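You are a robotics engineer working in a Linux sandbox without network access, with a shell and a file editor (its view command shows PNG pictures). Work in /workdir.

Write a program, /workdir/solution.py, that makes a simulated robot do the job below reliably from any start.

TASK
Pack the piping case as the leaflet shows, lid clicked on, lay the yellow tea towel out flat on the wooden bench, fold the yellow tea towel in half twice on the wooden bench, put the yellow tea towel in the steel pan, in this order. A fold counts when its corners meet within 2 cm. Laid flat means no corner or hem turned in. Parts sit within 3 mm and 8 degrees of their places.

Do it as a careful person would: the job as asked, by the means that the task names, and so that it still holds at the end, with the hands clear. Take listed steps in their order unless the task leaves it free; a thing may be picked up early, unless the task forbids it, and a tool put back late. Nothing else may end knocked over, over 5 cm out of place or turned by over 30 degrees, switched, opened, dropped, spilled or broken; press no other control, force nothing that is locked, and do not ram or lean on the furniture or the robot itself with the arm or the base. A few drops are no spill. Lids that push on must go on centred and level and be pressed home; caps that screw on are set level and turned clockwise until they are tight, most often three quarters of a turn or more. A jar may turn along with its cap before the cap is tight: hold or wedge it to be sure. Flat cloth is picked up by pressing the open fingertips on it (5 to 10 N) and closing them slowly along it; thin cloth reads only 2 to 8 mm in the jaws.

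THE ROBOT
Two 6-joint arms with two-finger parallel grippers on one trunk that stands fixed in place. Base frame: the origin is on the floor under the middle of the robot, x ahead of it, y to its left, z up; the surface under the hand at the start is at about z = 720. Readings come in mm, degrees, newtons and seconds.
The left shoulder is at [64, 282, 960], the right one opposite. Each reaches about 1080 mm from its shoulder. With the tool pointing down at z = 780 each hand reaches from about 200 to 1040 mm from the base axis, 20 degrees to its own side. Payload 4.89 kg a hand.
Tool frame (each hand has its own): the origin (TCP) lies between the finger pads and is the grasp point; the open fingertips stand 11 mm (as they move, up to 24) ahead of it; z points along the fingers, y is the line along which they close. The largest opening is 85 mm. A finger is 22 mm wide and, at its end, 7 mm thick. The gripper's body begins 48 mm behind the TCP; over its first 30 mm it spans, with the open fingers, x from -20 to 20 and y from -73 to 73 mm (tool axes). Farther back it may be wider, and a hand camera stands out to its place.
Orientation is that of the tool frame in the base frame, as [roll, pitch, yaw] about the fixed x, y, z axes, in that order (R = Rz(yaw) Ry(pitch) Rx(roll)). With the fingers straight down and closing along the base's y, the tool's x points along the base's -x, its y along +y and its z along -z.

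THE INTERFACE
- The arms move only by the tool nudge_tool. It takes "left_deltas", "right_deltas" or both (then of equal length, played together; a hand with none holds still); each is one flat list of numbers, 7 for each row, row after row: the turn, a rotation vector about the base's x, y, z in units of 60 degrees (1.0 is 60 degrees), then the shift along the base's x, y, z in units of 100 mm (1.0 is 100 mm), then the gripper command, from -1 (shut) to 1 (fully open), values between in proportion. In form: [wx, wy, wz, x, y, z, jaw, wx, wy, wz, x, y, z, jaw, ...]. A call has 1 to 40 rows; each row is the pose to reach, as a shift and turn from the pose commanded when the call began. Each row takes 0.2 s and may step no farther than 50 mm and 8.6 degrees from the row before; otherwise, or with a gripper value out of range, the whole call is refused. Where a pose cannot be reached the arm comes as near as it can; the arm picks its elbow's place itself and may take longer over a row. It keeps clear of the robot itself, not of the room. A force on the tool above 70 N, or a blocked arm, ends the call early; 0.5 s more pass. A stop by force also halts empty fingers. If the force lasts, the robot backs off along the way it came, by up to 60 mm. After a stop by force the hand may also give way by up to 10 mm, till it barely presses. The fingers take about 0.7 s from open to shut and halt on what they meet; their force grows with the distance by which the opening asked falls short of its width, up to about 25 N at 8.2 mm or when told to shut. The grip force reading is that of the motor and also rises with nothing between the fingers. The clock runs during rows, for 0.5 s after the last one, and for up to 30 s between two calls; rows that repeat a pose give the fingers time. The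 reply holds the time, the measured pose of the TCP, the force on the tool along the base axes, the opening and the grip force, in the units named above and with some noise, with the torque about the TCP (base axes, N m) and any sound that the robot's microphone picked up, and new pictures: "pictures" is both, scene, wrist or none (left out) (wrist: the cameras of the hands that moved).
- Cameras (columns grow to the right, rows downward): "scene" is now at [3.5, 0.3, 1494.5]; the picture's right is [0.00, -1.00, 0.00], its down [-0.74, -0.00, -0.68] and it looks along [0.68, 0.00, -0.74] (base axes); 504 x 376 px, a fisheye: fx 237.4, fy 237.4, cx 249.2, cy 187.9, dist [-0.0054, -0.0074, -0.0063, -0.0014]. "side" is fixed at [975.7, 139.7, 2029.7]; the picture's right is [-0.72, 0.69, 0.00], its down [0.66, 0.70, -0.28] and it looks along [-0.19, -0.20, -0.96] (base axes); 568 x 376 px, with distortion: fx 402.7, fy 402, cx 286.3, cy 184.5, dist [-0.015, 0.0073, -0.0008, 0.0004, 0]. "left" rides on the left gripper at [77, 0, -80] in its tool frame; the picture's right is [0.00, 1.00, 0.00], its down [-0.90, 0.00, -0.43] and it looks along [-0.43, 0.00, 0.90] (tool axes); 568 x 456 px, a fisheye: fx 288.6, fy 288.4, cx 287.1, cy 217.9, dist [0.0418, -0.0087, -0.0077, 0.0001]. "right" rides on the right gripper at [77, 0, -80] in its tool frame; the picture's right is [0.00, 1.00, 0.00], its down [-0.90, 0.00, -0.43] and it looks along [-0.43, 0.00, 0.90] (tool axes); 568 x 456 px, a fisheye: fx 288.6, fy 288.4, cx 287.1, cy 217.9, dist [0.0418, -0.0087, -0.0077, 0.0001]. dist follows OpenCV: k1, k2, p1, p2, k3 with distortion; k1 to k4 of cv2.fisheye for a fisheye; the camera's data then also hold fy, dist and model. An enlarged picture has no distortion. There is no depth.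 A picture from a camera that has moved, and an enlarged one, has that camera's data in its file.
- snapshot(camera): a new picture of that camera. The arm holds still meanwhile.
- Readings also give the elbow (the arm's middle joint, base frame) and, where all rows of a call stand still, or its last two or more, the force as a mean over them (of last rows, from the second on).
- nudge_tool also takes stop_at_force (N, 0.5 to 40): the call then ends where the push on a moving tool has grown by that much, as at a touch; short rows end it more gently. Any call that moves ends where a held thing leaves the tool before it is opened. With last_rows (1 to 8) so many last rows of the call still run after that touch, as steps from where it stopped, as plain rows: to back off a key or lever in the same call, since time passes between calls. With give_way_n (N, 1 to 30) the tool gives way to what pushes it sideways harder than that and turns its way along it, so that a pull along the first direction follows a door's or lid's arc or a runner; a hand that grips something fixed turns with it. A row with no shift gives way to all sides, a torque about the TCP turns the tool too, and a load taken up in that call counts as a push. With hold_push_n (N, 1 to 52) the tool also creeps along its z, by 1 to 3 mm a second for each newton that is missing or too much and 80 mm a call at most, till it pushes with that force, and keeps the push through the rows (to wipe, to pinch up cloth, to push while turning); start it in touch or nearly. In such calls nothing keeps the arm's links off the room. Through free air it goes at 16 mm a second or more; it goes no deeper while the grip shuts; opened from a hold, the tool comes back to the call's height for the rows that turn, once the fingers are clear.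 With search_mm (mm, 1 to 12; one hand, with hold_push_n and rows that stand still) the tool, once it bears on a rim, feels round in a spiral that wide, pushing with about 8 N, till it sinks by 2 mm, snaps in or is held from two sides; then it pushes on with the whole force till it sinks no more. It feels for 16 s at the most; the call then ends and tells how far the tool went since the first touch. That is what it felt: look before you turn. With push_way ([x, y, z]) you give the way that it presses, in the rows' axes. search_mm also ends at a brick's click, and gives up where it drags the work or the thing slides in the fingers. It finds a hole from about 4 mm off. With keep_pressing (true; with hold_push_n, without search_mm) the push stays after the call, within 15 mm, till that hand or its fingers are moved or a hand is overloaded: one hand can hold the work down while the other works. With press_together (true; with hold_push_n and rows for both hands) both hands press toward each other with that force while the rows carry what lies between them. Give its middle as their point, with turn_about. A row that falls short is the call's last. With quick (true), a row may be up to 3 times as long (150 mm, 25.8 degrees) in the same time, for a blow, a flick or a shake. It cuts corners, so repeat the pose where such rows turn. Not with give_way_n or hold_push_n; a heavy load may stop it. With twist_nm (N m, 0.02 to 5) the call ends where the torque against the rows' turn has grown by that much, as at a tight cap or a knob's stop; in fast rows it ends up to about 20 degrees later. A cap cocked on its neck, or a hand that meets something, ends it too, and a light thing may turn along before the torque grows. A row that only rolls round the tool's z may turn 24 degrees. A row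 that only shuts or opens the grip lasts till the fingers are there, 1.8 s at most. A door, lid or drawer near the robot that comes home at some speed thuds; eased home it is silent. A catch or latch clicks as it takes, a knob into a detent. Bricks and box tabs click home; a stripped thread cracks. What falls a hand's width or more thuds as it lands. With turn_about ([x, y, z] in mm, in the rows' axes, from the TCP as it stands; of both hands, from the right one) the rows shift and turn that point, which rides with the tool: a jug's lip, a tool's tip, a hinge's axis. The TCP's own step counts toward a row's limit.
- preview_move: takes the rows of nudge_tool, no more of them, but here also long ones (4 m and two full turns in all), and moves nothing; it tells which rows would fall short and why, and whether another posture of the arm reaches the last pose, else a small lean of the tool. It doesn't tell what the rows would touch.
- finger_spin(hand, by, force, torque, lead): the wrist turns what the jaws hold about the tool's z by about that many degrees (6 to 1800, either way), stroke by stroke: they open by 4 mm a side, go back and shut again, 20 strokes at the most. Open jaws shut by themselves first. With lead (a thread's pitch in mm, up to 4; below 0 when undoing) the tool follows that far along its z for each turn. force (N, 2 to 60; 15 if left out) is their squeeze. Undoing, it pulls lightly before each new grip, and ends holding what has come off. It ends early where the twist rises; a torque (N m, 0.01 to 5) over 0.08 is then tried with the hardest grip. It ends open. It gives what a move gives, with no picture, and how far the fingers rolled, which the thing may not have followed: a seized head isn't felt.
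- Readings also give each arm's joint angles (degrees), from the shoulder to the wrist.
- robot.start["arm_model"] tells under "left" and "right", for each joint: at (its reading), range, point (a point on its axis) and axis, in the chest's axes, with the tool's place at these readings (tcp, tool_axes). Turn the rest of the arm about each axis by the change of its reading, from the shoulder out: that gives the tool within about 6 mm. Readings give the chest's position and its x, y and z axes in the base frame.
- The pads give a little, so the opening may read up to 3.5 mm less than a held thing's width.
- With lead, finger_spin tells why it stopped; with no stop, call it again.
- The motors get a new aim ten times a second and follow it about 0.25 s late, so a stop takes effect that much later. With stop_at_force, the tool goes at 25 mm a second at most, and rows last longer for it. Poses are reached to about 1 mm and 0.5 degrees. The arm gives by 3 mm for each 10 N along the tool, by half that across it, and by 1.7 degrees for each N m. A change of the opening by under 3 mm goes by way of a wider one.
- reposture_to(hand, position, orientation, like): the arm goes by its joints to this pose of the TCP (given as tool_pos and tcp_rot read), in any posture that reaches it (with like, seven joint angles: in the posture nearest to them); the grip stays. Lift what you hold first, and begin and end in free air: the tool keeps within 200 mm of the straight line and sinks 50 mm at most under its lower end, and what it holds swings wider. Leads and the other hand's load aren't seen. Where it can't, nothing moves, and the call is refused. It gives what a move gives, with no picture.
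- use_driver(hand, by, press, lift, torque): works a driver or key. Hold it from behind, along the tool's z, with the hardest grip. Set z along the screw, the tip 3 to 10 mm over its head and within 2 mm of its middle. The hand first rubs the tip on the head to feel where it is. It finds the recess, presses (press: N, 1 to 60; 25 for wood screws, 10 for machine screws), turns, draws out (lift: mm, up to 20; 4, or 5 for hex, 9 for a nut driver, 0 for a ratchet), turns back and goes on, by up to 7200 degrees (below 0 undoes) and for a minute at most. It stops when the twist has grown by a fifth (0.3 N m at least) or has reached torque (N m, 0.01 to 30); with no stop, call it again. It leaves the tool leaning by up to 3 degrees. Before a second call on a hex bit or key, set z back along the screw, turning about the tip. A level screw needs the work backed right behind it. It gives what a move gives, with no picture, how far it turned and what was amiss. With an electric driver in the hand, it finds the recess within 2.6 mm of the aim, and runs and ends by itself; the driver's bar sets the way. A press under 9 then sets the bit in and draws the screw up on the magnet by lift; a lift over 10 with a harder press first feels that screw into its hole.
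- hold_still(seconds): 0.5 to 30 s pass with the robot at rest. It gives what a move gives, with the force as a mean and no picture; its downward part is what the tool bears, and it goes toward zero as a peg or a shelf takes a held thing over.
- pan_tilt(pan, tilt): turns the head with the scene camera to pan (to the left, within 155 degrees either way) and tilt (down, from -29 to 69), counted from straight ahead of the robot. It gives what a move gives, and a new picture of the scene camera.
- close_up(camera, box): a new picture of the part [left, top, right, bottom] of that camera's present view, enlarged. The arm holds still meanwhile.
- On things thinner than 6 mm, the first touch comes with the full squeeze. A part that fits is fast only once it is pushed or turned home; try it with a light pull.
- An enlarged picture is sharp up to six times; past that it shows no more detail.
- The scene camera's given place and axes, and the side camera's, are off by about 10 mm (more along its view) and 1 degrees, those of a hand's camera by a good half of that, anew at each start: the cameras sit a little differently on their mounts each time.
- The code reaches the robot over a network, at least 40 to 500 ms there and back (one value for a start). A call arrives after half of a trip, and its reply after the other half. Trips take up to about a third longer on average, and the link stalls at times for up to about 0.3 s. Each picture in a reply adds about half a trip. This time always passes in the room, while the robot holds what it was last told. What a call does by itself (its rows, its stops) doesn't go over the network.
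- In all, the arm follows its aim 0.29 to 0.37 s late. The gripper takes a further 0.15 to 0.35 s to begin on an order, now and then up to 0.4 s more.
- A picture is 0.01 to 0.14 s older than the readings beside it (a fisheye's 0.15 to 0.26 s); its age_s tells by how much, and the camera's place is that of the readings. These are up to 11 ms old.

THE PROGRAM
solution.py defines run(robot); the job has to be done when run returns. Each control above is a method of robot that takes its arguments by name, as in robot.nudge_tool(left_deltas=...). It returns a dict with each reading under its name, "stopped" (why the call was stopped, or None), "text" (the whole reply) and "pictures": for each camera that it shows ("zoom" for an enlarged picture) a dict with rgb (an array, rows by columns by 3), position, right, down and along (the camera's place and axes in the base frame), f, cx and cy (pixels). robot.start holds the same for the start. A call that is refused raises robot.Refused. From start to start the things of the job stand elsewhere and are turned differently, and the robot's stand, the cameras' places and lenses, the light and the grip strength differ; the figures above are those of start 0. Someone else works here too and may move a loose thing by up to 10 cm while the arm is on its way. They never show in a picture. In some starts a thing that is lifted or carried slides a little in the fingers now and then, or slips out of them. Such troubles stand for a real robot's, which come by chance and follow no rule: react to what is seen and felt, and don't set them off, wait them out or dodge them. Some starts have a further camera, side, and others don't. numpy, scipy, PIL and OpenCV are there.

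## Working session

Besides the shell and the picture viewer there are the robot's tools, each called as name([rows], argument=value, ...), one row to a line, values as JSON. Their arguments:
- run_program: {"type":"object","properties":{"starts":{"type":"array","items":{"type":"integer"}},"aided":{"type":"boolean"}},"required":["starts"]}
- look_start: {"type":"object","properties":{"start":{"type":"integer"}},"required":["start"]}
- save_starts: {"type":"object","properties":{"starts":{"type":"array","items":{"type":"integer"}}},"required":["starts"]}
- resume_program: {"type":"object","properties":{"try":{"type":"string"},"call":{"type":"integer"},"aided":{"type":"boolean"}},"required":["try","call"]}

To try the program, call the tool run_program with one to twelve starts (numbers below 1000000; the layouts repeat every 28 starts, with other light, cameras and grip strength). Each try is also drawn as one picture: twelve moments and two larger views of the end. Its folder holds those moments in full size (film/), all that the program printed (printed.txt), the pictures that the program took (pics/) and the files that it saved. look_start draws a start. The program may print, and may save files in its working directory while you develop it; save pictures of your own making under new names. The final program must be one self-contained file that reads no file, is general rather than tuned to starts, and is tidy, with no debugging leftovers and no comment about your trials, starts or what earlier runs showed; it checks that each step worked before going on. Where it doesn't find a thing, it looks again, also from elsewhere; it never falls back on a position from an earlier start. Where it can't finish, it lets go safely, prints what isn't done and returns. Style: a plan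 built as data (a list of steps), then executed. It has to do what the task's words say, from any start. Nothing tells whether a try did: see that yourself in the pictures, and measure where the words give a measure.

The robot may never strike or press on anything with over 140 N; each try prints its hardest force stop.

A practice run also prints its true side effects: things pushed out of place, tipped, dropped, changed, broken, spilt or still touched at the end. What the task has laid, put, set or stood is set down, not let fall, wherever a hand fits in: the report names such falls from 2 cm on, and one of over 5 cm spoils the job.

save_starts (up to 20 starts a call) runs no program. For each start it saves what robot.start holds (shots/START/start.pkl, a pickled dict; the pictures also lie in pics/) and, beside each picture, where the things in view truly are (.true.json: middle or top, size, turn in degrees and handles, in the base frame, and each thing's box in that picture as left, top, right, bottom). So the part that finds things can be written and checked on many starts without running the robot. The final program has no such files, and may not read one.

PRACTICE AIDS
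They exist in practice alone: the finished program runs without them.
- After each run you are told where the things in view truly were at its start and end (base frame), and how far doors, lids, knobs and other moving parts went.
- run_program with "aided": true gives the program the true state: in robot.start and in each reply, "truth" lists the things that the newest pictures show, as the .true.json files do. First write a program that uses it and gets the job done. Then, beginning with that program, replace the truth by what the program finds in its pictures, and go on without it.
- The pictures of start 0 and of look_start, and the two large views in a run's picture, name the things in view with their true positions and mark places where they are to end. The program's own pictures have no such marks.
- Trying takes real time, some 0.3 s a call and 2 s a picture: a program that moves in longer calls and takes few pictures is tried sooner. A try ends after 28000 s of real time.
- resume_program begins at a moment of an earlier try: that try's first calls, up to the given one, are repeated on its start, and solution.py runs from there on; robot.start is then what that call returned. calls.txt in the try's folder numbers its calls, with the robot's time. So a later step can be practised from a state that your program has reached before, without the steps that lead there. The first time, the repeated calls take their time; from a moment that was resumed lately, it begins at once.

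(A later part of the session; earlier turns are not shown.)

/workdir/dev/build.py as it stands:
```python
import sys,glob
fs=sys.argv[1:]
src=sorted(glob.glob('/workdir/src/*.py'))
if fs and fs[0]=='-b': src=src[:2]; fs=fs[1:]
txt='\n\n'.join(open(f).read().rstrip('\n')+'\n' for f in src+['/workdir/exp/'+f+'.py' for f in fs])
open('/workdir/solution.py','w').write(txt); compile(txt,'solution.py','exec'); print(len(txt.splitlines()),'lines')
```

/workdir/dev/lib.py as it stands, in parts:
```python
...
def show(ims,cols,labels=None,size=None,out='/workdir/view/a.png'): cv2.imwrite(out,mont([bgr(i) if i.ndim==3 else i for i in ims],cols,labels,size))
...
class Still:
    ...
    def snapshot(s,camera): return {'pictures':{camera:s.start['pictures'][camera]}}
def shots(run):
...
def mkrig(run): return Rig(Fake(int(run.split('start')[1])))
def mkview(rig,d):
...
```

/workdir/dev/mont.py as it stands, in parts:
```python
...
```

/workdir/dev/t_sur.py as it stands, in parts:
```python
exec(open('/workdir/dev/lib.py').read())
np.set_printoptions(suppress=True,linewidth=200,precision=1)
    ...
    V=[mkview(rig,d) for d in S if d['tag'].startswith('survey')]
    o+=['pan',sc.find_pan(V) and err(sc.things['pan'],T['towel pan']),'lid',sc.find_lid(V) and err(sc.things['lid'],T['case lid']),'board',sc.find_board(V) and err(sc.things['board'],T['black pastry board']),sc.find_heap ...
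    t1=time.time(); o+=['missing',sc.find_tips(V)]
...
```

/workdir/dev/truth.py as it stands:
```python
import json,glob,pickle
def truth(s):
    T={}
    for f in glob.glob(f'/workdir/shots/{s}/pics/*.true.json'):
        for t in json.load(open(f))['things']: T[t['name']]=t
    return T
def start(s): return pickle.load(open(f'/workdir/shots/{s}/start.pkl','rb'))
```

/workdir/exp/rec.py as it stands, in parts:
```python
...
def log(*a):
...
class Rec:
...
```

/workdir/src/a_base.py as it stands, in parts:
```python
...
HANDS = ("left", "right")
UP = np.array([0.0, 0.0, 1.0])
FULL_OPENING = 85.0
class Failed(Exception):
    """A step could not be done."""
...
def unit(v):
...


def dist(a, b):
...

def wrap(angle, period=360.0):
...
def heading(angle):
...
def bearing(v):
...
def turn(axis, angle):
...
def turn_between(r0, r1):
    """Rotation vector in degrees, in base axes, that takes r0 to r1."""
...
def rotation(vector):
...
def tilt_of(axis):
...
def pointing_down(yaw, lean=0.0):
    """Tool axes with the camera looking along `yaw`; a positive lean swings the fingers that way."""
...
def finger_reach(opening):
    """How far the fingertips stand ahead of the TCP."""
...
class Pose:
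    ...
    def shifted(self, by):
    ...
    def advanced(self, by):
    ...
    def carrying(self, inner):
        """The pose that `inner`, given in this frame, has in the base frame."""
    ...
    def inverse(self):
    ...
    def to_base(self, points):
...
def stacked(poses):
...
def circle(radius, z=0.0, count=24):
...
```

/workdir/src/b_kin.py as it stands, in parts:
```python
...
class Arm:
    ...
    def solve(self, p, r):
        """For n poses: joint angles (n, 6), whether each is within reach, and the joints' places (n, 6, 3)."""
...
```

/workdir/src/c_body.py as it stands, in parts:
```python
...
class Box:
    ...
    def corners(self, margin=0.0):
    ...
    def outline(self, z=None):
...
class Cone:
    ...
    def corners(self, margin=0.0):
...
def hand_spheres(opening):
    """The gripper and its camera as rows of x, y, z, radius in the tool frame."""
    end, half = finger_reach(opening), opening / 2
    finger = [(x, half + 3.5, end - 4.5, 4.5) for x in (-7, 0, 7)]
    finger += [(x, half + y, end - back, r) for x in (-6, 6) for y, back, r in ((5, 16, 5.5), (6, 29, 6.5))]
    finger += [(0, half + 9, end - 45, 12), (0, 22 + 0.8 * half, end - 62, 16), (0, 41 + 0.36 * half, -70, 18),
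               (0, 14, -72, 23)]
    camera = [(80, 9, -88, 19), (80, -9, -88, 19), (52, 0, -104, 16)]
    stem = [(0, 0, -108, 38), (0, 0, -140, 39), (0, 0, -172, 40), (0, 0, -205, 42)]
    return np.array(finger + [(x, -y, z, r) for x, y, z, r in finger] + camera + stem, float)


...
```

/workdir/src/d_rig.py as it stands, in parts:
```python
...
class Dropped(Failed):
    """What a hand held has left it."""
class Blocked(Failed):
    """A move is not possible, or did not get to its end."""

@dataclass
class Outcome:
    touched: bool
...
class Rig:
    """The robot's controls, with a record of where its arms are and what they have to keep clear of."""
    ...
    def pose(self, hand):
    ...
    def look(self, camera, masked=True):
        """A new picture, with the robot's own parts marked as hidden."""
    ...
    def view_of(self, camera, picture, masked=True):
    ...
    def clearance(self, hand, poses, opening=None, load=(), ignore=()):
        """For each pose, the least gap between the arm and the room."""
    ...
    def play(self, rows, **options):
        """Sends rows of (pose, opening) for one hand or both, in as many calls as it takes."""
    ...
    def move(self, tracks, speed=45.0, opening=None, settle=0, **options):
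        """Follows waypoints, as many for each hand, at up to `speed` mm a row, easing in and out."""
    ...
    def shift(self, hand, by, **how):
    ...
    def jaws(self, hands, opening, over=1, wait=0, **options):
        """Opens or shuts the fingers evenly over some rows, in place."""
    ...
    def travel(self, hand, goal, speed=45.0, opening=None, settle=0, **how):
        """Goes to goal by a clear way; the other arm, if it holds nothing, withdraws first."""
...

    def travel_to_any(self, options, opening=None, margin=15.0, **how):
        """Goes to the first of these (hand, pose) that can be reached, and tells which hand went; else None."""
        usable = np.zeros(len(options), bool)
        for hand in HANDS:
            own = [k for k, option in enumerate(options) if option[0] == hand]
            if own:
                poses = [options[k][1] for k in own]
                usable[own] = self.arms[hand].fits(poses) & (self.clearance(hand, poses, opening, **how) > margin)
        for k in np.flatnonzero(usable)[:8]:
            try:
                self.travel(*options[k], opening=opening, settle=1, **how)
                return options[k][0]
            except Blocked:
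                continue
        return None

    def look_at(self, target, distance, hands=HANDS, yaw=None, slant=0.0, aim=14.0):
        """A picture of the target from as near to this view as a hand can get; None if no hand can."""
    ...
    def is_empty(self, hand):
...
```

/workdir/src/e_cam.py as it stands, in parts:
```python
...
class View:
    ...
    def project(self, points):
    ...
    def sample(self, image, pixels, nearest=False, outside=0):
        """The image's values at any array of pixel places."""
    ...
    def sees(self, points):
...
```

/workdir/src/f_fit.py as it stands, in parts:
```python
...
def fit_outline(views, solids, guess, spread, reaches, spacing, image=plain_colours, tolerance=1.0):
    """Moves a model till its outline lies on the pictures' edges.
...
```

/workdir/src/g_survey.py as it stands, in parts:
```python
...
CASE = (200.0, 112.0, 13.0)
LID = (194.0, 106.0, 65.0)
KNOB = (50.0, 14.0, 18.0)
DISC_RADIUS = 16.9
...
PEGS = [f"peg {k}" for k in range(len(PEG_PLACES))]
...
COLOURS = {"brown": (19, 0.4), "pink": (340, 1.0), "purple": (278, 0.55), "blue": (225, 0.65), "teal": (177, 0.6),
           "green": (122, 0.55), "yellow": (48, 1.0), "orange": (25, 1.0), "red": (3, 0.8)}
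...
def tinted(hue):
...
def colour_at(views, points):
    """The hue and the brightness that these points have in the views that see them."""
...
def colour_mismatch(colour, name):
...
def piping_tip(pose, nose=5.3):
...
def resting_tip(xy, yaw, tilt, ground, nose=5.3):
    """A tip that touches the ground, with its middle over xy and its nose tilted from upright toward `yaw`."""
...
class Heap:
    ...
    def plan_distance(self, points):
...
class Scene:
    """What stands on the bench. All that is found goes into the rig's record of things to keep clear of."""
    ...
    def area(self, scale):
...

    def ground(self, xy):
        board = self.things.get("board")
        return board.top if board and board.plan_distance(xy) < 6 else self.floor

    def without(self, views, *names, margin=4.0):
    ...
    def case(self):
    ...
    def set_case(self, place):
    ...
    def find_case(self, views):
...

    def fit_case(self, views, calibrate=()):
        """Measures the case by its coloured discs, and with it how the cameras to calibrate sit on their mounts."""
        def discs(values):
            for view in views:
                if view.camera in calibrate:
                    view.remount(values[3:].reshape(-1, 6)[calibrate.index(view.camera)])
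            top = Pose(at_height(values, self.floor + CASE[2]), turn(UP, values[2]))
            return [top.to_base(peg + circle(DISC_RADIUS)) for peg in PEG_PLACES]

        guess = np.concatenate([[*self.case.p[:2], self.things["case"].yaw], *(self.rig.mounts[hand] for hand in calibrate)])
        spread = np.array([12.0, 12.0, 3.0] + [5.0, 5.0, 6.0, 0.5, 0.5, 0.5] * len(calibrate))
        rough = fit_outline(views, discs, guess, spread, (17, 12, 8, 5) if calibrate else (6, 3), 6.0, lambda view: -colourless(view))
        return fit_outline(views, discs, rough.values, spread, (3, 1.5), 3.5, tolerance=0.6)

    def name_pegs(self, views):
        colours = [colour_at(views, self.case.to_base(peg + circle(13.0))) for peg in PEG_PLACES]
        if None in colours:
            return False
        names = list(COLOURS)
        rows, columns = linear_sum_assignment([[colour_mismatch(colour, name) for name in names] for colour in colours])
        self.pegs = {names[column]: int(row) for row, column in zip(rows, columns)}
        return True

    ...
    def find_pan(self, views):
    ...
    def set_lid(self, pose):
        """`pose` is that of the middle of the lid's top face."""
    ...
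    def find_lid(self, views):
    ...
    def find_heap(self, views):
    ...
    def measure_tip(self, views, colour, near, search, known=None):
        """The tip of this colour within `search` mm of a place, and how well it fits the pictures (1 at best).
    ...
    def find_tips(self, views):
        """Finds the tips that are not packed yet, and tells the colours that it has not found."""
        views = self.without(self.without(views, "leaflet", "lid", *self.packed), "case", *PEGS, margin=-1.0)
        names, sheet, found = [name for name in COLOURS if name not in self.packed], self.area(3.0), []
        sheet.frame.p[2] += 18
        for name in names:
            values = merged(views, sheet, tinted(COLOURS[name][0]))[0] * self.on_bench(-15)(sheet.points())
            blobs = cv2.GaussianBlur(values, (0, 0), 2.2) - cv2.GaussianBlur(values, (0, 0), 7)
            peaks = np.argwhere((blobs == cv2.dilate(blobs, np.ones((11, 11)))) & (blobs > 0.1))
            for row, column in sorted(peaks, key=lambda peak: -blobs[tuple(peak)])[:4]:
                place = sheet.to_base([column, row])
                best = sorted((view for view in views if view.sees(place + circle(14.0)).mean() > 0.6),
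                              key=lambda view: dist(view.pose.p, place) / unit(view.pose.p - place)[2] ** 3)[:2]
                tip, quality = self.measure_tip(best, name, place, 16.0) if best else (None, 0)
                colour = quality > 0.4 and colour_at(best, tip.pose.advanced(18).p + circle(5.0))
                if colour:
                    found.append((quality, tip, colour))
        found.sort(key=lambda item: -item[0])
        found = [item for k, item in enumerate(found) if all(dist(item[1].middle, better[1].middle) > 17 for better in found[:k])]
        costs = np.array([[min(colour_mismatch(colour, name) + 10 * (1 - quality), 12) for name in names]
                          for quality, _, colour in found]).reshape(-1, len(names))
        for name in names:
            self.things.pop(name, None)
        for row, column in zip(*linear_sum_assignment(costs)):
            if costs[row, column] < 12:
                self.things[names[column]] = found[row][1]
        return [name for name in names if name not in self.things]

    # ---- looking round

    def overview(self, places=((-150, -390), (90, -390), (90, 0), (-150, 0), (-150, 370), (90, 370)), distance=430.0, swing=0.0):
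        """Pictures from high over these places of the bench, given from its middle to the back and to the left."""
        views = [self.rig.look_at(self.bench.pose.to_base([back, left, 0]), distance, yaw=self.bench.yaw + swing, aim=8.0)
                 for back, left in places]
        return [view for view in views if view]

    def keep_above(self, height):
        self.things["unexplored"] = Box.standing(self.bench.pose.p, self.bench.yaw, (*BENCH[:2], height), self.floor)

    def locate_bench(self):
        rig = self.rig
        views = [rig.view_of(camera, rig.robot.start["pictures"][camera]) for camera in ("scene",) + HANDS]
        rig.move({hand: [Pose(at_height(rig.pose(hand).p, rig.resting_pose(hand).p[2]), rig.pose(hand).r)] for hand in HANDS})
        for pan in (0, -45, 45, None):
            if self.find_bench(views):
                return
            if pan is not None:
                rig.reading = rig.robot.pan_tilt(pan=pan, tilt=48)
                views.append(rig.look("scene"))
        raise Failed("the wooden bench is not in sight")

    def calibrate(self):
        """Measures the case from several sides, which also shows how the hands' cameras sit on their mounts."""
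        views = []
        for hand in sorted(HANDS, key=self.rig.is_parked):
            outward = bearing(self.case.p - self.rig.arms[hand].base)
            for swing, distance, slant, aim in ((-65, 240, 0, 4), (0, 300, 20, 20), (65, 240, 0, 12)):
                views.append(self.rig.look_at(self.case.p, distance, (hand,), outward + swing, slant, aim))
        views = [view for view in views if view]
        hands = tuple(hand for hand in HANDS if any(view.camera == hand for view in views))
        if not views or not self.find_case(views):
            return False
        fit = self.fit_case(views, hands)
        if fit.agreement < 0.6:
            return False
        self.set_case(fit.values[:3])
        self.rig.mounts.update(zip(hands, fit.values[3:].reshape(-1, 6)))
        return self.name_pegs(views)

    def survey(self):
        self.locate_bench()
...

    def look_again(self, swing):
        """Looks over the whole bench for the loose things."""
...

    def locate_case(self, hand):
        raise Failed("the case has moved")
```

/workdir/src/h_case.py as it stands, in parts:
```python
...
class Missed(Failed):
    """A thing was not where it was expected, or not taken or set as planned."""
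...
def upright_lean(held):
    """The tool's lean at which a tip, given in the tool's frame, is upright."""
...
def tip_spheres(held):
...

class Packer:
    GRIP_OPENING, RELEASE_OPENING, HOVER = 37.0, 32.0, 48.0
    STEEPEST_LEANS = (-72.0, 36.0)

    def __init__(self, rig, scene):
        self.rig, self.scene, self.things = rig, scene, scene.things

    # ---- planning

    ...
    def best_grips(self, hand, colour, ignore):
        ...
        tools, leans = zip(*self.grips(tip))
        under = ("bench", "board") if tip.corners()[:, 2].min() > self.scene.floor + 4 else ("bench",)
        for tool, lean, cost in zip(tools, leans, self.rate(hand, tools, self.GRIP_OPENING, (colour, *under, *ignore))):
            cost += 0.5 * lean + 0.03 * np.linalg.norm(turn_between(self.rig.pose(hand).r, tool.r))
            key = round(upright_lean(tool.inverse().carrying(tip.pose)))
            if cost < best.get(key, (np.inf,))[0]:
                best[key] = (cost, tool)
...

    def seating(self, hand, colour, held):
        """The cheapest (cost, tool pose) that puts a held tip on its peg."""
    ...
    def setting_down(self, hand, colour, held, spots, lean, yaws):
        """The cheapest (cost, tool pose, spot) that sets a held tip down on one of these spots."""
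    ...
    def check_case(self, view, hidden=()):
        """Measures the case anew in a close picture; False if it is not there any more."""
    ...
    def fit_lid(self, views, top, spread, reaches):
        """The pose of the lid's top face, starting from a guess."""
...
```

View /workdir/view/a.png

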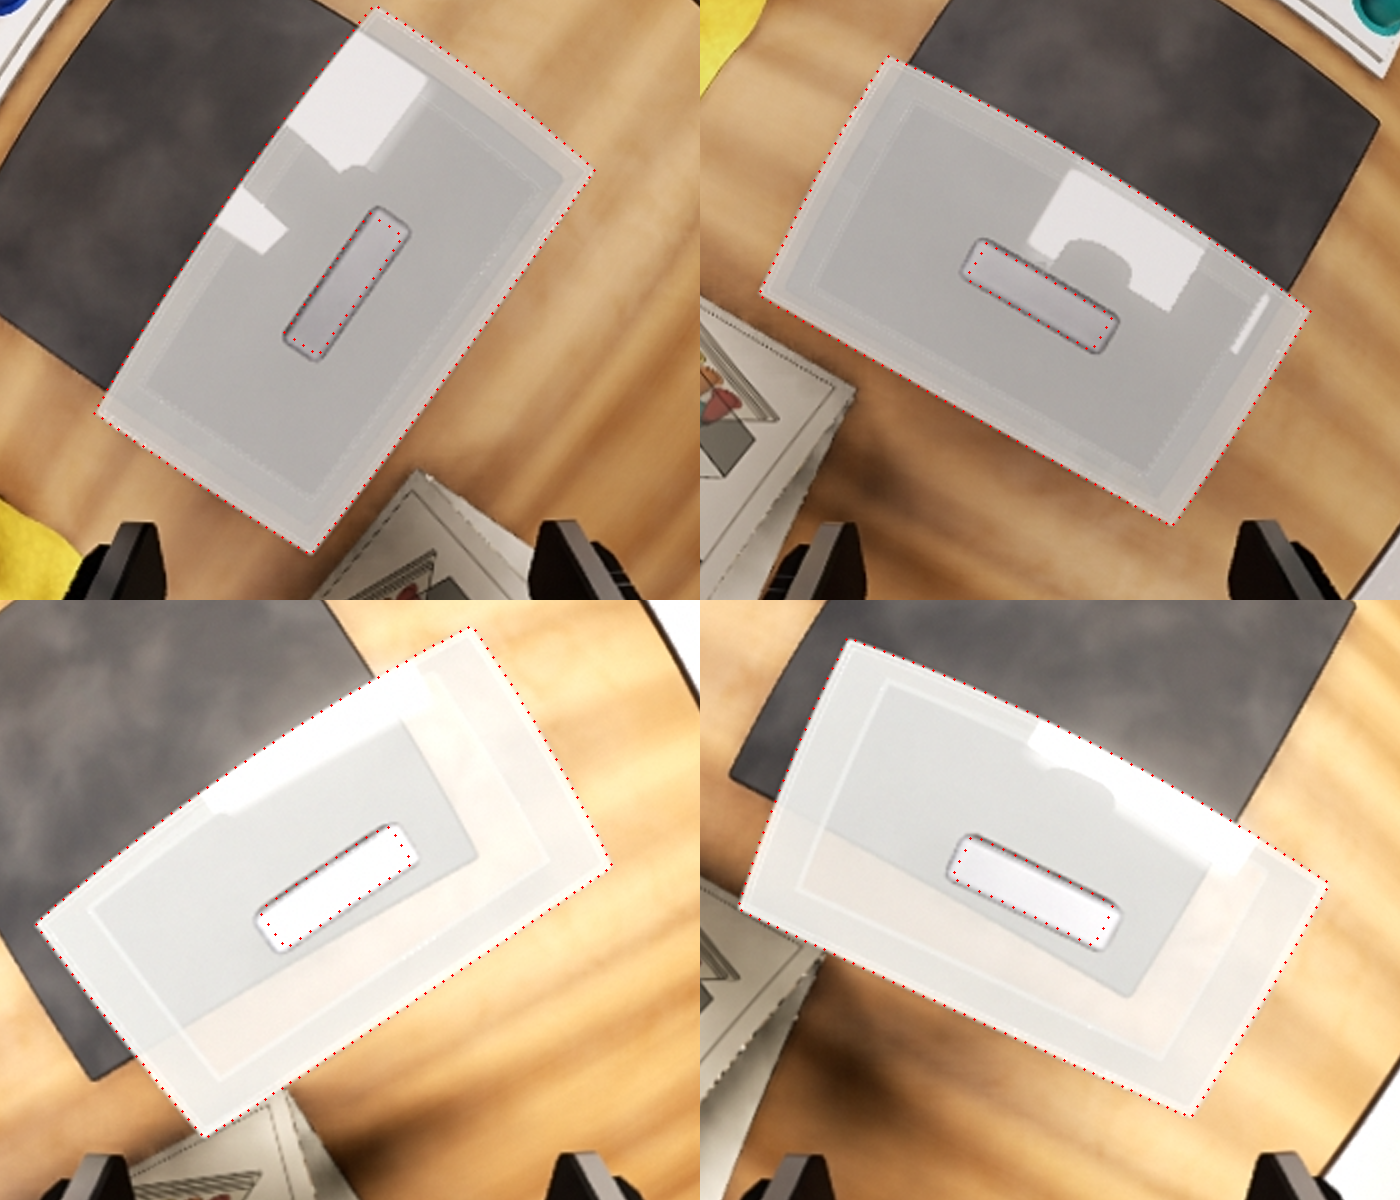

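```bash
cd /workdir && cat > /tmp/v.py <<'E'
exec(open('dev/lib.py').read())
ims=[]
for run in('011_start0','011_start22'):
    S=shots(run); rig=mkrig(run); sc=Scene(rig); pk=Packer(rig,sc)
    m=[l for l in open(f'runs/{run}/log.txt') if l.startswith('mounts')][0]
    rig.mounts.update(eval(m[7:].replace('array','np.array')))
    a=[d for d in S if d['tag']=='lid']; V=[mkview(rig,d) for d in a]; t=a[0]['truth']['case lid']
    top=Pose(np.array([t['centre'][0],t['centre'][1],784.]),turn(UP,t['yaw']))
    LID=(194.,106.,56.); KNOB=(50.,16.,27.)
    p,f=pk.fit_lid(V,top,[5,5,4,3,3,3],(9,5,2.5,1.5)); print(np.round(p.p,1),np.round(p.r[:,2],3),f.agreement)
    g=fit_outline(V,lambda v:[Box(p.advanced(v[2]),np.array([v[0],v[1],0])).outline()],[50,16,27.],np.array([3,3,2.]),(3,1.5),1.5); print(g)
    # side views of knob
    for d in S:
        if d['tag'] in('survey','packed') or d['cam']=='scene':
            if d['cam'] not in HANDS: continue
            v=mkview(rig,d); w=unit(v.pose.p-p.p)
            if v.sees(p.advanced(20).p[None]).all() and w[2]<0.8 and dist(v.pose.p,p.p)<420:
                q=v.project(p.advanced(10).p).astype(int); c=v.rgb[max(q[1]-45,0):q[1]+45,max(q[0]-60,0):q[0]+60]
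                if c.shape==(90,120,3): ims.append(cv2.resize(c,None,fx=3,fy=3,interpolation=cv2.INTER_CUBIC))
show(ims[:8],4)
E
python /tmp/v.py
```

```text
[848.1 245.2 783.8] [-0.005  0.004  1.   ] 0.9746021324916012
Fit(values=array([52.76790259, 15.57537052, 29.09726263]), agreement=0.9719100952148437, coverage=1.0)
[ 685.3 -211.   783.2] [0.065 0.036 0.997] 0.9308943089430894
Fit(values=array([53.38448575, 13.83834923, 23.44816426]), agreement=0.9899421691894531, coverage=1.0)
```

View /workdir/view/a.png

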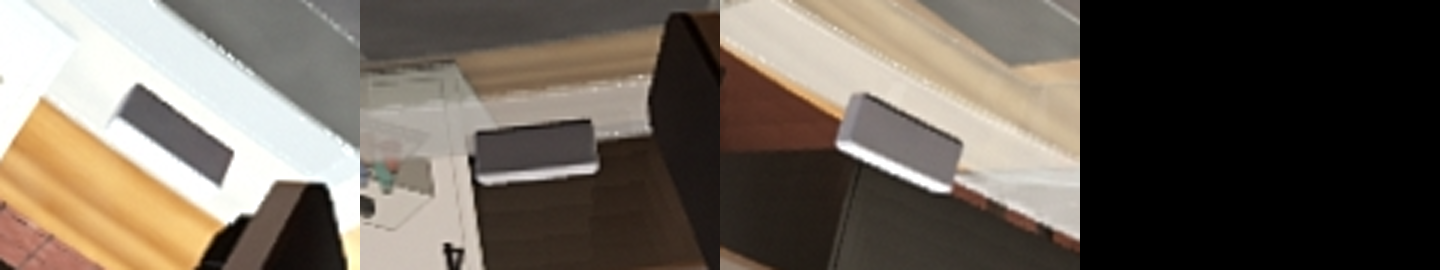

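```bash
cd /workdir && python - <<'E'
import re
def sub(path,a,b,cnt=1):
    s=open(path).read(); assert s.count(a)>=1,(path,a); open(path,'w').write(s.replace(a,b,cnt))
sub('src/g_survey.py','LID = (194.0, 106.0, 65.0)\nKNOB = (50.0, 14.0, 18.0)','LID = (194.0, 106.0, 57.0)\nKNOB = (54.0, 15.0, 26.0)')
sub('src/c_body.py','''(0, 41 + 0.36 * half, -70, 18),
               (0, 14, -72, 23)]''','''(0, 41 + 0.36 * half, -70, 20),
               (0, 14, -72, 23), (17, 22, -98, 23), (-17, 22, -98, 23)]''')
s=open('src/h_case.py').read()
head=s[:s.index('    # ---- looking')]
head=head.replace('''        self.rig, self.scene, self.things = rig, scene, scene.things
''','''        self.rig, self.scene, self.things = rig, scene, scene.things
        self.failed_grips = []
''')
head=head.replace('''            cost += 0.5 * lean + 0.03 * np.linalg.norm(turn_between(self.rig.pose(hand).r, tool.r))
''','''            cost += 0.5 * lean + 0.03 * np.linalg.norm(turn_between(self.rig.pose(hand).r, tool.r))
            cost += sum(max(60 - 1.5 * np.linalg.norm(turn_between(failed, tool.r)), 0) for failed in self.failed_grips)
''')
head=head.replace('''        under = ("bench", "board") if tip.corners()[:, 2].min() > self.scene.floor + 4 else ("bench",)
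''','''        under = ("bench", self.scene.support(tip.middle))
''')
head=head.replace('class Packer:\n','class Packer:\n    """Puts the tips on their pegs."""\n\n')
tail='''    # ---- looking

    def sight_tip(self, view, colour, search):
        """Measures a loose tip in a close picture, and tells how far it is from where it was thought to be."""
        scene, known = self.scene, self.things[colour]
        nearby = [name for name in ("lid", "leaflet", *COLOURS, *PEGS) if name != colour and name in self.things
                  and dist(self.things[name].pose.p, view.pose.p) < dist(known.pose.p, view.pose.p)]
        views = scene.without([view], *nearby, margin=0.5)
        tip, quality = scene.measure_tip(views, colour, known.middle, search, known)
        seen = quality > 0.42 and colour_at(views, tip.pose.advanced(18).p + circle(5.0))
        if not seen:
            del self.things[colour]
            raise Missed(f"the {colour} tip is not where it was")
        likeliest = min(scene.loose_colours(), key=lambda name: colour_mismatch(seen, name))
        if colour_mismatch(seen, colour) > colour_mismatch(seen, likeliest) + 1.5:
            self.things[colour], self.things[likeliest] = self.things.get(likeliest), tip
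            if self.things[colour] is None:
                del self.things[colour]
            raise Missed(f"the tip taken for the {colour} one is {likeliest}")
        self.things[colour] = tip
        return dist(tip.middle, known.middle) + 20 * dist(tip.axis, known.axis)

    def locate_tip(self, colour):
        for swing in (0, 70, None):
            if colour in self.things:
                view = self.rig.look_at(self.things[colour].middle, 190.0)
                if view:
                    self.sight_tip(view, colour, 22.0)
                return
            if swing is not None:
                self.scene.look_again(swing)
        raise Hidden(f"the {colour} tip is not in sight")

    def tip_in_hand(self, hand, view, held):
        """Where the tip really sits in the fingers, given where it was thought to."""
        tool = self.rig.pose(hand)

        def posed(values):
            axes = rotation([0, values[3], 0]) @ held.r
            return Pose(held.advanced(10).p + values[:3] - axes[:, 2] * 10, axes)

        fit = fit_outline([view], lambda v: [piping_tip(tool.carrying(posed(v)), v[4]).corners()], [0, 0, 0, 0, 5.3],
                          np.array([2.0, 0.4, 2.0, 2.5, 0.7]), (5, 3, 1.5), 1.5, tolerance=0.6)
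        log('  inhand',np.round(fit.values,1),round(fit.agreement,2))
        return posed(fit.values)

    def is_seated(self, view, colour):
        """Whether a close picture shows this tip upright on its peg."""
        seat = self.scene.seat(colour)
        nearer = [name for name in self.scene.packed if dist(self.things[name].middle, view.pose.p) < dist(seat.p, view.pose.p) - 25
                  and name != colour]
        view = self.scene.without([view], *nearer, margin=0.5)[0]
        fit = fit_outline([view], lambda v: [piping_tip(Pose(seat.p, rotation([v[0], v[1], 0])), v[2]).corners()[24:]],
                          [0, 0, 5.3], np.array([5.0, 5.0, 0.7]), (3, 1.5), 1.5, tolerance=0.7)
        filled = np.mean(view.sample(tinted(COLOURS[colour][0])(view).astype(np.float32),
                                     view.project(seat.advanced(30).p + circle(6.5))))
        log('  seated',colour,np.round(fit.values,1),round(fit.agreement,2),round(fit.coverage,2),round(filled,2))
        return True

    # ---- handling

    def pick(self, colour, carry):
        """Takes the tip and tells where it is in the tool's frame."""
        rig, hand, grip = self.rig, carry.hand, carry.grip
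        before = self.things[colour]
        rig.travel(hand, grip.shifted(UP * self.HOVER), opening=self.GRIP_OPENING, settle=1, ignore=("towel", colour))
        if self.sight_tip(rig.look(hand), colour, 10.0) > 9:
            raise Missed(f"the {colour} tip has moved")
        grip = grip.shifted((self.things[colour].middle - before.middle) * [1, 1, 0])
        self.failed_grips.append(grip.r)
        rig.move({hand: [grip.shifted(UP * 38)]})
        rig.move({hand: [grip]}, speed=5.0, stop_at_force=5.0)
        if rig.pose(hand).p[2] > grip.p[2] + 5:
            raise Missed(f"the hand met something beside the {colour} tip")
        rig.jaws([hand], 26.0, over=2)
        rig.jaws([hand], 0.0, over=1, wait=2)
        if not 17 < rig.width(hand) < 28:
            raise Missed(f"the {colour} tip is not in the fingers")
        self.failed_grips.pop()
        carry.grip = rig.pose(hand)
        held = carry.grip.inverse().carrying(self.things.pop(colour).pose)
        axis = unit(held.r[:, 2] * [1, 0, 1])
        foot = held.advanced(10).p * [1, 0, 1] - axis * 10
        rig.shift(hand, UP * self.HOVER, speed=20.0)
        return Pose(foot, np.column_stack([np.cross([0, 1, 0], axis), [0, 1, 0], axis]))

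    def hover_with(self, hand, tool, held):
        """Carries the tip to above a tool pose; tells where it sits in the fingers by then, and what the camera sees."""
        rig = self.rig
        rig.travel(hand, tool.shifted(UP * self.HOVER), speed=35.0, settle=1, load=tip_spheres(held))
        picture = rig.robot.snapshot(camera=hand)["pictures"][hand]
        if rig.width(hand) < 8:
            raise Dropped("the tip has left the fingers")
        return self.tip_in_hand(hand, rig.view_of(hand, picture, masked=False), held), rig.view_of(hand, picture)

    def let_go(self, hand, opening):
        self.rig.jaws([hand], opening, over=1, wait=2)
        self.rig.shift(hand, UP * self.HOVER, speed=20.0, settle=1)

    def lower_tip(self, colour, hand, tool, held, ground):
        """Sets the held tip down under a tool pose, whatever height that takes."""
        rig = self.rig
        held, _ = self.hover_with(hand, tool, held)
        tool = tool.shifted(UP * (ground - piping_tip(tool.carrying(held)).corners()[:, 2].min()))
        rig.move({hand: [tool.shifted(UP * 10)]}, speed=20.0)
        rig.move({hand: [tool.shifted(UP * -4)]}, speed=2.0, stop_at_force=2.5)
        tip = piping_tip(rig.pose(hand).carrying(held))
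        self.things[colour] = tip if tilt_of(tip.axis) > 30 else resting_tip(tip.pose.p, 0, 0, ground)
        rig.jaws([hand], 25.0, over=1, wait=2)
        self.let_go(hand, self.GRIP_OPENING + 8)

    def set_down(self, colour, carry, held):
        cost, tool, _ = self.setting_down(carry.hand, colour, held, [carry.spot], carry.lean, carry.yaws)
        if not np.isfinite(cost):
            raise Blocked(f"there is no way to set the {colour} tip down")
        self.lower_tip(colour, carry.hand, tool, held, carry.spot[2])

    def put_on_peg(self, colour, hand, held):
        rig, scene = self.rig, self.scene
        cost, tool = self.seating(hand, colour, held)
        if not np.isfinite(cost):
            raise Blocked(f"there is no way to the {colour} peg")
        held, view = self.hover_with(hand, tool, held)
        if not scene.check_case(view.without([piping_tip(rig.pose(hand).carrying(held)).corners(2.0)])):
            raise Displaced("the case is not where it was")
        axes = pointing_down(bearing(np.cross(tool.r[:, 1], UP)), upright_lean(held))
        tool = Pose(scene.seat(colour).p - axes @ held.p, axes)
        rig.move({hand: [tool.shifted(UP * (self.HOVER - 4)), tool.shifted(UP * 24)]}, speed=12.0)
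        if not rig.move({hand: [tool.shifted(UP * 6)]}, speed=5.0, stop_at_force=8.0).touched:
            rig.move({hand: [tool.shifted(UP * -8)]}, speed=1.5, stop_at_force=14.0)
        log('  short',round(rig.pose(hand).p[2] - tool.p[2],1))
        if rig.pose(hand).p[2] > tool.p[2] + 5.5:
            raise Missed(f"the {colour} tip does not go on to its peg")
        self.let_go(hand, self.RELEASE_OPENING)
        if not self.is_seated(rig.look(hand), colour):
            raise Missed(f"the {colour} tip is not on its peg")
        self.things[colour] = piping_tip(scene.seat(colour))
        scene.packed.append(colour)

    def back_off(self, colour, carry, held):
        """Leaves the hand empty and clear; a tip that it still holds goes back to where it came from."""
        rig, hand = self.rig, carry.hand
        rise = UP * max(self.scene.floor + 85 - rig.pose(hand).p[2], 0)
        if held is not None and not rig.is_empty(hand) and rig.width(hand) > 8:
            rig.shift(hand, rise, speed=20.0)
            self.lower_tip(colour, hand, carry.grip, held, self.scene.ground(carry.grip.carrying(held).p))
        else:
            rig.jaws([hand], max(rig.opening[hand], self.RELEASE_OPENING), wait=2)
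            rig.shift(hand, rise, speed=20.0)

    def pack_tip(self, colour):
        self.failed_grips = []
        for _ in range(9):
            carry = held = None
            try:
                self.locate_tip(colour)
                carry = self.plan(colour)
                log('PLAN',colour,carry.hand,round(carry.cost),np.round(carry.grip.r[:,2],2),carry.spot,carry.lean)
                held = self.pick(colour, carry)
                if carry.spot is None:
                    return self.put_on_peg(colour, carry.hand, held)
                self.set_down(colour, carry, held)
            except (Missed, Dropped, Blocked) as trouble:
                log('MISSED',repr(trouble))
                if carry:
                    self.back_off(colour, carry, held)
                if isinstance(trouble, (Displaced, Blocked)):
                    self.scene.look_again(0)
        raise Failed(f"the {colour} tip is not on its peg")


class Closer:
    """Clicks the lid on to the case."""

    LIFT, SEAT_DEPTH = 60.0, 8.0

    def __init__(self, rig, scene):
        self.rig, self.scene, self.things = rig, scene, scene.things

    def fit_lid(self, views, top, spread, reaches, with_knob=True):
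        """The pose of the lid's top face, starting from a guess, and how well that fits the pictures."""
        def posed(values):
            return top.carrying(Pose(values[:3], rotation(values[3:])))

        def solids(values):
            parts = [Box(posed(values), np.array([*LID[:2], 0.0])).outline(),
                     Box(posed(values).advanced(KNOB[2] / 2), np.array(KNOB)).corners()]
            return parts if with_knob else parts[:1]

        fit = fit_outline(views, solids, np.zeros(6), np.array(spread, float), reaches, 3.0, tolerance=0.8)
        log('  lidfit',np.round(fit.values,1),round(fit.agreement,2),round(fit.coverage,2))
        return posed(fit.values), fit.agreement

    def locate_lid(self):
        top = self.things["lid"].pose.advanced(LID[2] / 2)
        hand = min(HANDS, key=lambda hand: dist(self.rig.arms[hand].base, top.p))
        outward = bearing(top.p - self.rig.arms[hand].base)
        views = [self.rig.look_at(top.p, 200.0, yaw=outward + swing) for swing in (-45, 45)]
        top, agreement = self.fit_lid([view for view in views if view], top, [6, 6, 3, 3, 3, 3], (12, 7, 3, 1.5))
        if agreement < 0.7:
            raise Displaced("the lid is not where it was")
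        self.scene.set_lid(top)
        return top

    def seats(self):
        """The two poses of the lid's top face on the closed case."""
        return [Pose(self.scene.case.p + UP * (LID[2] - self.SEAT_DEPTH), self.scene.case.r @ turn(UP, yaw)) for yaw in (0, 180)]

    def plan(self, top):
        """The hand, its pose in the frame of the lid's top, its opening, and which way round the lid goes on."""
        rig, options = self.rig, []
        for hand in HANDS:
            for yaw, lean in [(yaw, 0) for yaw in (0, 180)] + [(yaw, lean) for yaw in (90, 270) for lean in range(0, 40, 6)]:
                width = KNOB[1] if yaw % 180 == 0 else KNOB[0]
                axes = pointing_down(yaw, lean)
                grip = Pose(UP * (2.0 + 11 * abs(axes[2, 0])) + heading(yaw) * 9 * abs(axes[2, 0]), axes).advanced(-finger_reach(width))
                for way, seat in enumerate(self.seats()):
                    tools = [place.shifted(UP * lift).carrying(grip) for place in (top, seat) for lift in (0, self.LIFT)]
                    joints, fits, _ = rig.arms[hand].solve(*stacked(tools))
                    gap = rig.clearance(hand, tools, width + 20, ignore=("lid", "knob")).min()
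                    if fits.all() and gap > 5 and abs(joints[0, 5] - joints[2, 5]) < 100:
                        strain = max(22 - joints[:, 2].min(), 0) * 3 + 0.03 * np.abs(joints[:, 5]).max()
                        options.append((strain + 0.3 * width + 0.5 * lean + max(25 - gap, 0), hand, grip, width, way))
        if not options:
            raise Blocked("no hand can take the lid to the case")
        return min(options, key=lambda option: option[0])[1:]

    def pick(self, hand, top, grip, width):
        rig = self.rig
        rig.travel(hand, top.shifted(UP * 45).carrying(grip), opening=width + 20, settle=1)
        seen, agreement = self.fit_lid([rig.look(hand)], top, [2, 2, 0.5, 0.3, 0.3, 1.5], (5, 2.5, 1.5))
        if agreement < 0.6:
            raise Displaced("the lid is not where it was")
        tool = seen.carrying(grip)
        rig.move({hand: [tool.shifted(UP * 32)]})
        rig.move({hand: [tool]}, speed=5.0, stop_at_force=5.0)
        if rig.pose(hand).p[2] > tool.p[2] + 6:
            raise Missed("a finger met the lid's handle")
        rig.jaws([hand], width + 2, over=3)
        rig.jaws([hand], 0.0, over=1, wait=2)
        if abs(rig.width(hand) - width) > 5:
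            raise Missed("the lid's handle is not in the fingers")
        held = rig.pose(hand).inverse().carrying(seen)
        rig.shift(hand, UP * 18, speed=10.0)
        return Pose(held.p * [1, 0, 1], held.r)

    @staticmethod
    def rim_spheres(held):
        foot = Box(held.advanced(4 - LID[2]), np.array([LID[0] - 8, LID[1] - 8, 0.0])).outline()
        rim = [a + (b - a) * share for a, b in zip(foot, np.roll(foot, 1, 0)) for share in np.arange(0, 1, 0.1)]
        return [(*point, 4.0) for point in rim] + [(*point, 4.0) for point in Box(held, np.array([*LID[:2], 0.0])).outline()]

    def carry_over(self, hand, held, way):
        """Brings the lid over the case by way of a stop from which the camera sees both; tells how the lid is held."""
        rig, how = self.rig, dict(load=self.rim_spheres(held), ignore=("lid", "knob"))
        above = self.seats()[way].shifted(UP * (self.LIFT + 4))
        stops = [Pose(above.to_base(offset), above.r) for offset in ((0, 135, 0), (0, -135, 0), (170, 0, 0), (-170, 0, 0))]
        stops = sorted((stop.carrying(held.inverse()) for stop in stops), key=lambda stop: dist(stop.p, rig.pose(hand).p))
        if not rig.travel_to_any([(hand, stop) for stop in stops], margin=5.0, speed=30.0, **how):
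            raise Blocked("there is no way to the case with the lid")
        view = rig.look(hand)
        top, agreement = self.fit_lid([view], rig.pose(hand).carrying(held), [3, 0.7, 1.5, 0.5, 2.5, 0.7], (8, 4, 2, 1.5), False)
        if rig.width(hand) < 6:
            raise Dropped("the lid has left the fingers")
        held = rig.pose(hand).inverse().carrying(top) if agreement > 0.6 else held
        if not self.scene.check_case(view.without([Box(top.advanced(-LID[2] / 2), np.array(LID)).corners(3.0)]), update=False):
            raise Displaced("the case is not where it was")
        rig.travel(hand, above.carrying(held.inverse()), speed=25.0, settle=1, **how)
        return held

    def press_on(self, hand, held, way):
        rig = self.rig
        tool = self.seats()[way].carrying(held.inverse())
        rig.move({hand: [tool.shifted(UP * 16)]}, speed=5.0, stop_at_force=5.0)
        rig.move({hand: [tool.shifted(UP * -4)]}, speed=1.5, stop_at_force=5.0)
        log('  lid touch',round(rig.pose(hand).p[2]-tool.p[2],1))
        if rig.pose(hand).p[2] > tool.p[2] + self.SEAT_DEPTH + 5:
            raise Missed("the lid does not go over the tips")
        press = dict(hold_push_n=45.0, push_way=[0, 0, -1])
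        if rig.pose(hand).p[2] > tool.p[2] + self.SEAT_DEPTH - 2:
            press["search_mm"] = 4.0
        sounds = rig.play({hand: [(rig.pose(hand), 0.0)] * 10}, **press).sounds
        log('  lid press',round(rig.pose(hand).p[2]-tool.p[2],1),sounds,rig.reading['text'][:600])
        return sounds

    def close(self):
        rig, scene = self.rig, self.scene
        view = rig.look_at(scene.case.p, 200.0)
        if not view or not scene.check_case(view):
            raise Displaced("the case is not where it was")
        top = self.locate_lid()
        hand, grip, width, way = self.plan(top)
        log('LIDPLAN',hand,np.round(grip.r[:,2],2),width,way)
        held = self.pick(hand, top, grip, width)
        held = self.carry_over(hand, held, way)
        self.press_on(hand, held, way)
        rig.jaws([hand], width + 20, wait=2)
        scene.set_lid(self.seats()[way])
        rig.shift(hand, UP * 45, speed=20.0, settle=1)
        self.fit_lid([rig.look(hand)], self.seats()[way], [2, 2, 4, 2, 2, 1.5], (5, 2.5, 1.5))
'''
head=head.replace('''@dataclass
class Carry:''','''class Displaced(Missed):
    """A large thing has been moved."""


class Hidden(Failed):
    """A tip cannot be seen from any side."""


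@dataclass
class Carry:''')
open('src/h_case.py','w').write(head+tail)
sub('src/d_rig.py','def travel_to_any(self, options, opening=None, margin=15.0, **how):','def travel_to_any(self, options, opening=None, margin=15.0, speed=45.0, **how):')
sub('src/d_rig.py','self.travel(*options[k], opening=opening, settle=1, **how)','self.travel(*options[k], speed, opening, settle=1, **how)')
sub('src/g_survey.py','''    def ground(self, xy):
        board = self.things.get("board")
        return board.top if board and board.plan_distance(xy) < 6 else self.floor
''','''    def support(self, xy):
        """The name of what a small thing at this place lies on."""
        under = [name for name in ("case", "board") if name in self.things and self.things[name].plan_distance(xy) < 4]
        return under[0] if under else "bench"

    def ground(self, xy):
        return self.floor if self.support(xy) == "bench" else self.things[self.support(xy)].top

    def loose_colours(self):
        return [name for name in COLOURS if name not in self.packed]
''')
sub('src/g_survey.py','names, sheet, found = [name for name in COLOURS if name not in self.packed], self.area(3.0), []','names, sheet, found = self.loose_colours(), self.area(3.0), []')
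sub('src/g_survey.py','''    def name_pegs(''','''    def check_case(self, view, update=True):
        """Measures the case anew in a close picture; False if it is not there any more."""
        fit = self.fit_case(self.without([view], *PEGS, *self.packed, margin=0.8))
        log('  casefit',np.round(fit.values-[*self.case.p[:2],self.things["case"].yaw],1),round(fit.agreement,2),round(fit.coverage,2))
        if update and fit.agreement > 0.6 and fit.coverage > 0.12:
            self.set_case(fit.values)
        return fit.agreement > 0.55

    def name_pegs(''')
s=open('src/g_survey.py').read()
s=s[:s.index('    def look_again(')]+'''    def locate_case(self, views):
        """Finds the case after it has been moved: roughly in these pictures, then from close by."""
        if self.find_case(views):
            for _ in range(2):
                view = self.rig.look_at(self.case.p, 220.0)
                self.set_case(self.fit_case(self.without([view], *PEGS, *self.packed), rough=True).values if view else None)

    def look_again(self, swing):
        """Looks over the whole bench for the loose things."""
        self.keep_above(LID[2] + KNOB[2] + 15)
        views = self.overview(swing=swing)
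        del self.things["unexplored"]
        self.find_pan(views)
        self.find_lid(views)
        self.find_heap(views)
        if self.find_case(views):
            for _ in range(2):
                view = self.rig.look_at(self.case.p, 220.0)
                if view:
                    self.set_case(self.fit_case(self.without([view], *PEGS, *self.packed), reaches=(12, 8, 4)).values)
        self.find_tips(views)
'''
s=s[:s.index('    def locate_case(')]+s[s.index('    def look_again('):]
s=s.replace('def fit_case(self, views, calibrate=()):','def fit_case(self, views, calibrate=(), reaches=(6, 3)):').replace('(17, 12, 8, 5) if calibrate else (6, 3), 6.0','reaches, 6.0').replace('fit = self.fit_case(views, hands)','fit = self.fit_case(views, hands, (17, 12, 8, 5))')
open('src/g_survey.py','w').write(s)
E
cat > exp/c2.py <<'E'
def report(robot,scene):
    T=robot.truth; o=[]
    for c in COLOURS:
        t=T.get(c+' piping tip')
        if t and c in scene.things: o.append(f"{c[:3]} {np.round(np.array(t['centre'])-scene.things[c].middle).astype(int)}"+(f" tilt{t['tilt']}" if t['tilt'] else ''))
        else: o.append(c+' ?')
    log('TIPS',*o)
    for n,k in (('piping case','case'),('case lid','lid'),('towel pan','pan'),('black pastry board','board')):
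        if n in T and k in scene.things: t=T[n]; b=scene.things[k]; log('  ',k,np.round(b.pose.p[:2]-t.get('centre',t.get('top'))[:2],1),round(wrap(b.yaw-t['yaw'],180),1),t.get('foot_top_z'))
def run(robot):
    import traceback
    robot=Rec(robot); rig=Rig(robot); scene=Scene(rig); packer=Packer(rig,scene); closer=Closer(rig,scene)
    try:
        robot.tag='survey'; scene.survey(); report(robot,scene); log('mounts',{h:np.round(rig.mounts[h],2) for h in HANDS})
        for c in COLOURS:
            robot.tag=c
            try: packer.pack_tip(c)
            except Failed as e: log('FAILED',repr(e))
        report(robot,scene)
        robot.tag='lid'; closer.close(); report(robot,scene)
    except Exception: log(traceback.format_exc())
E
python dev/build.py rec c2
```

```text
1755 lines
```

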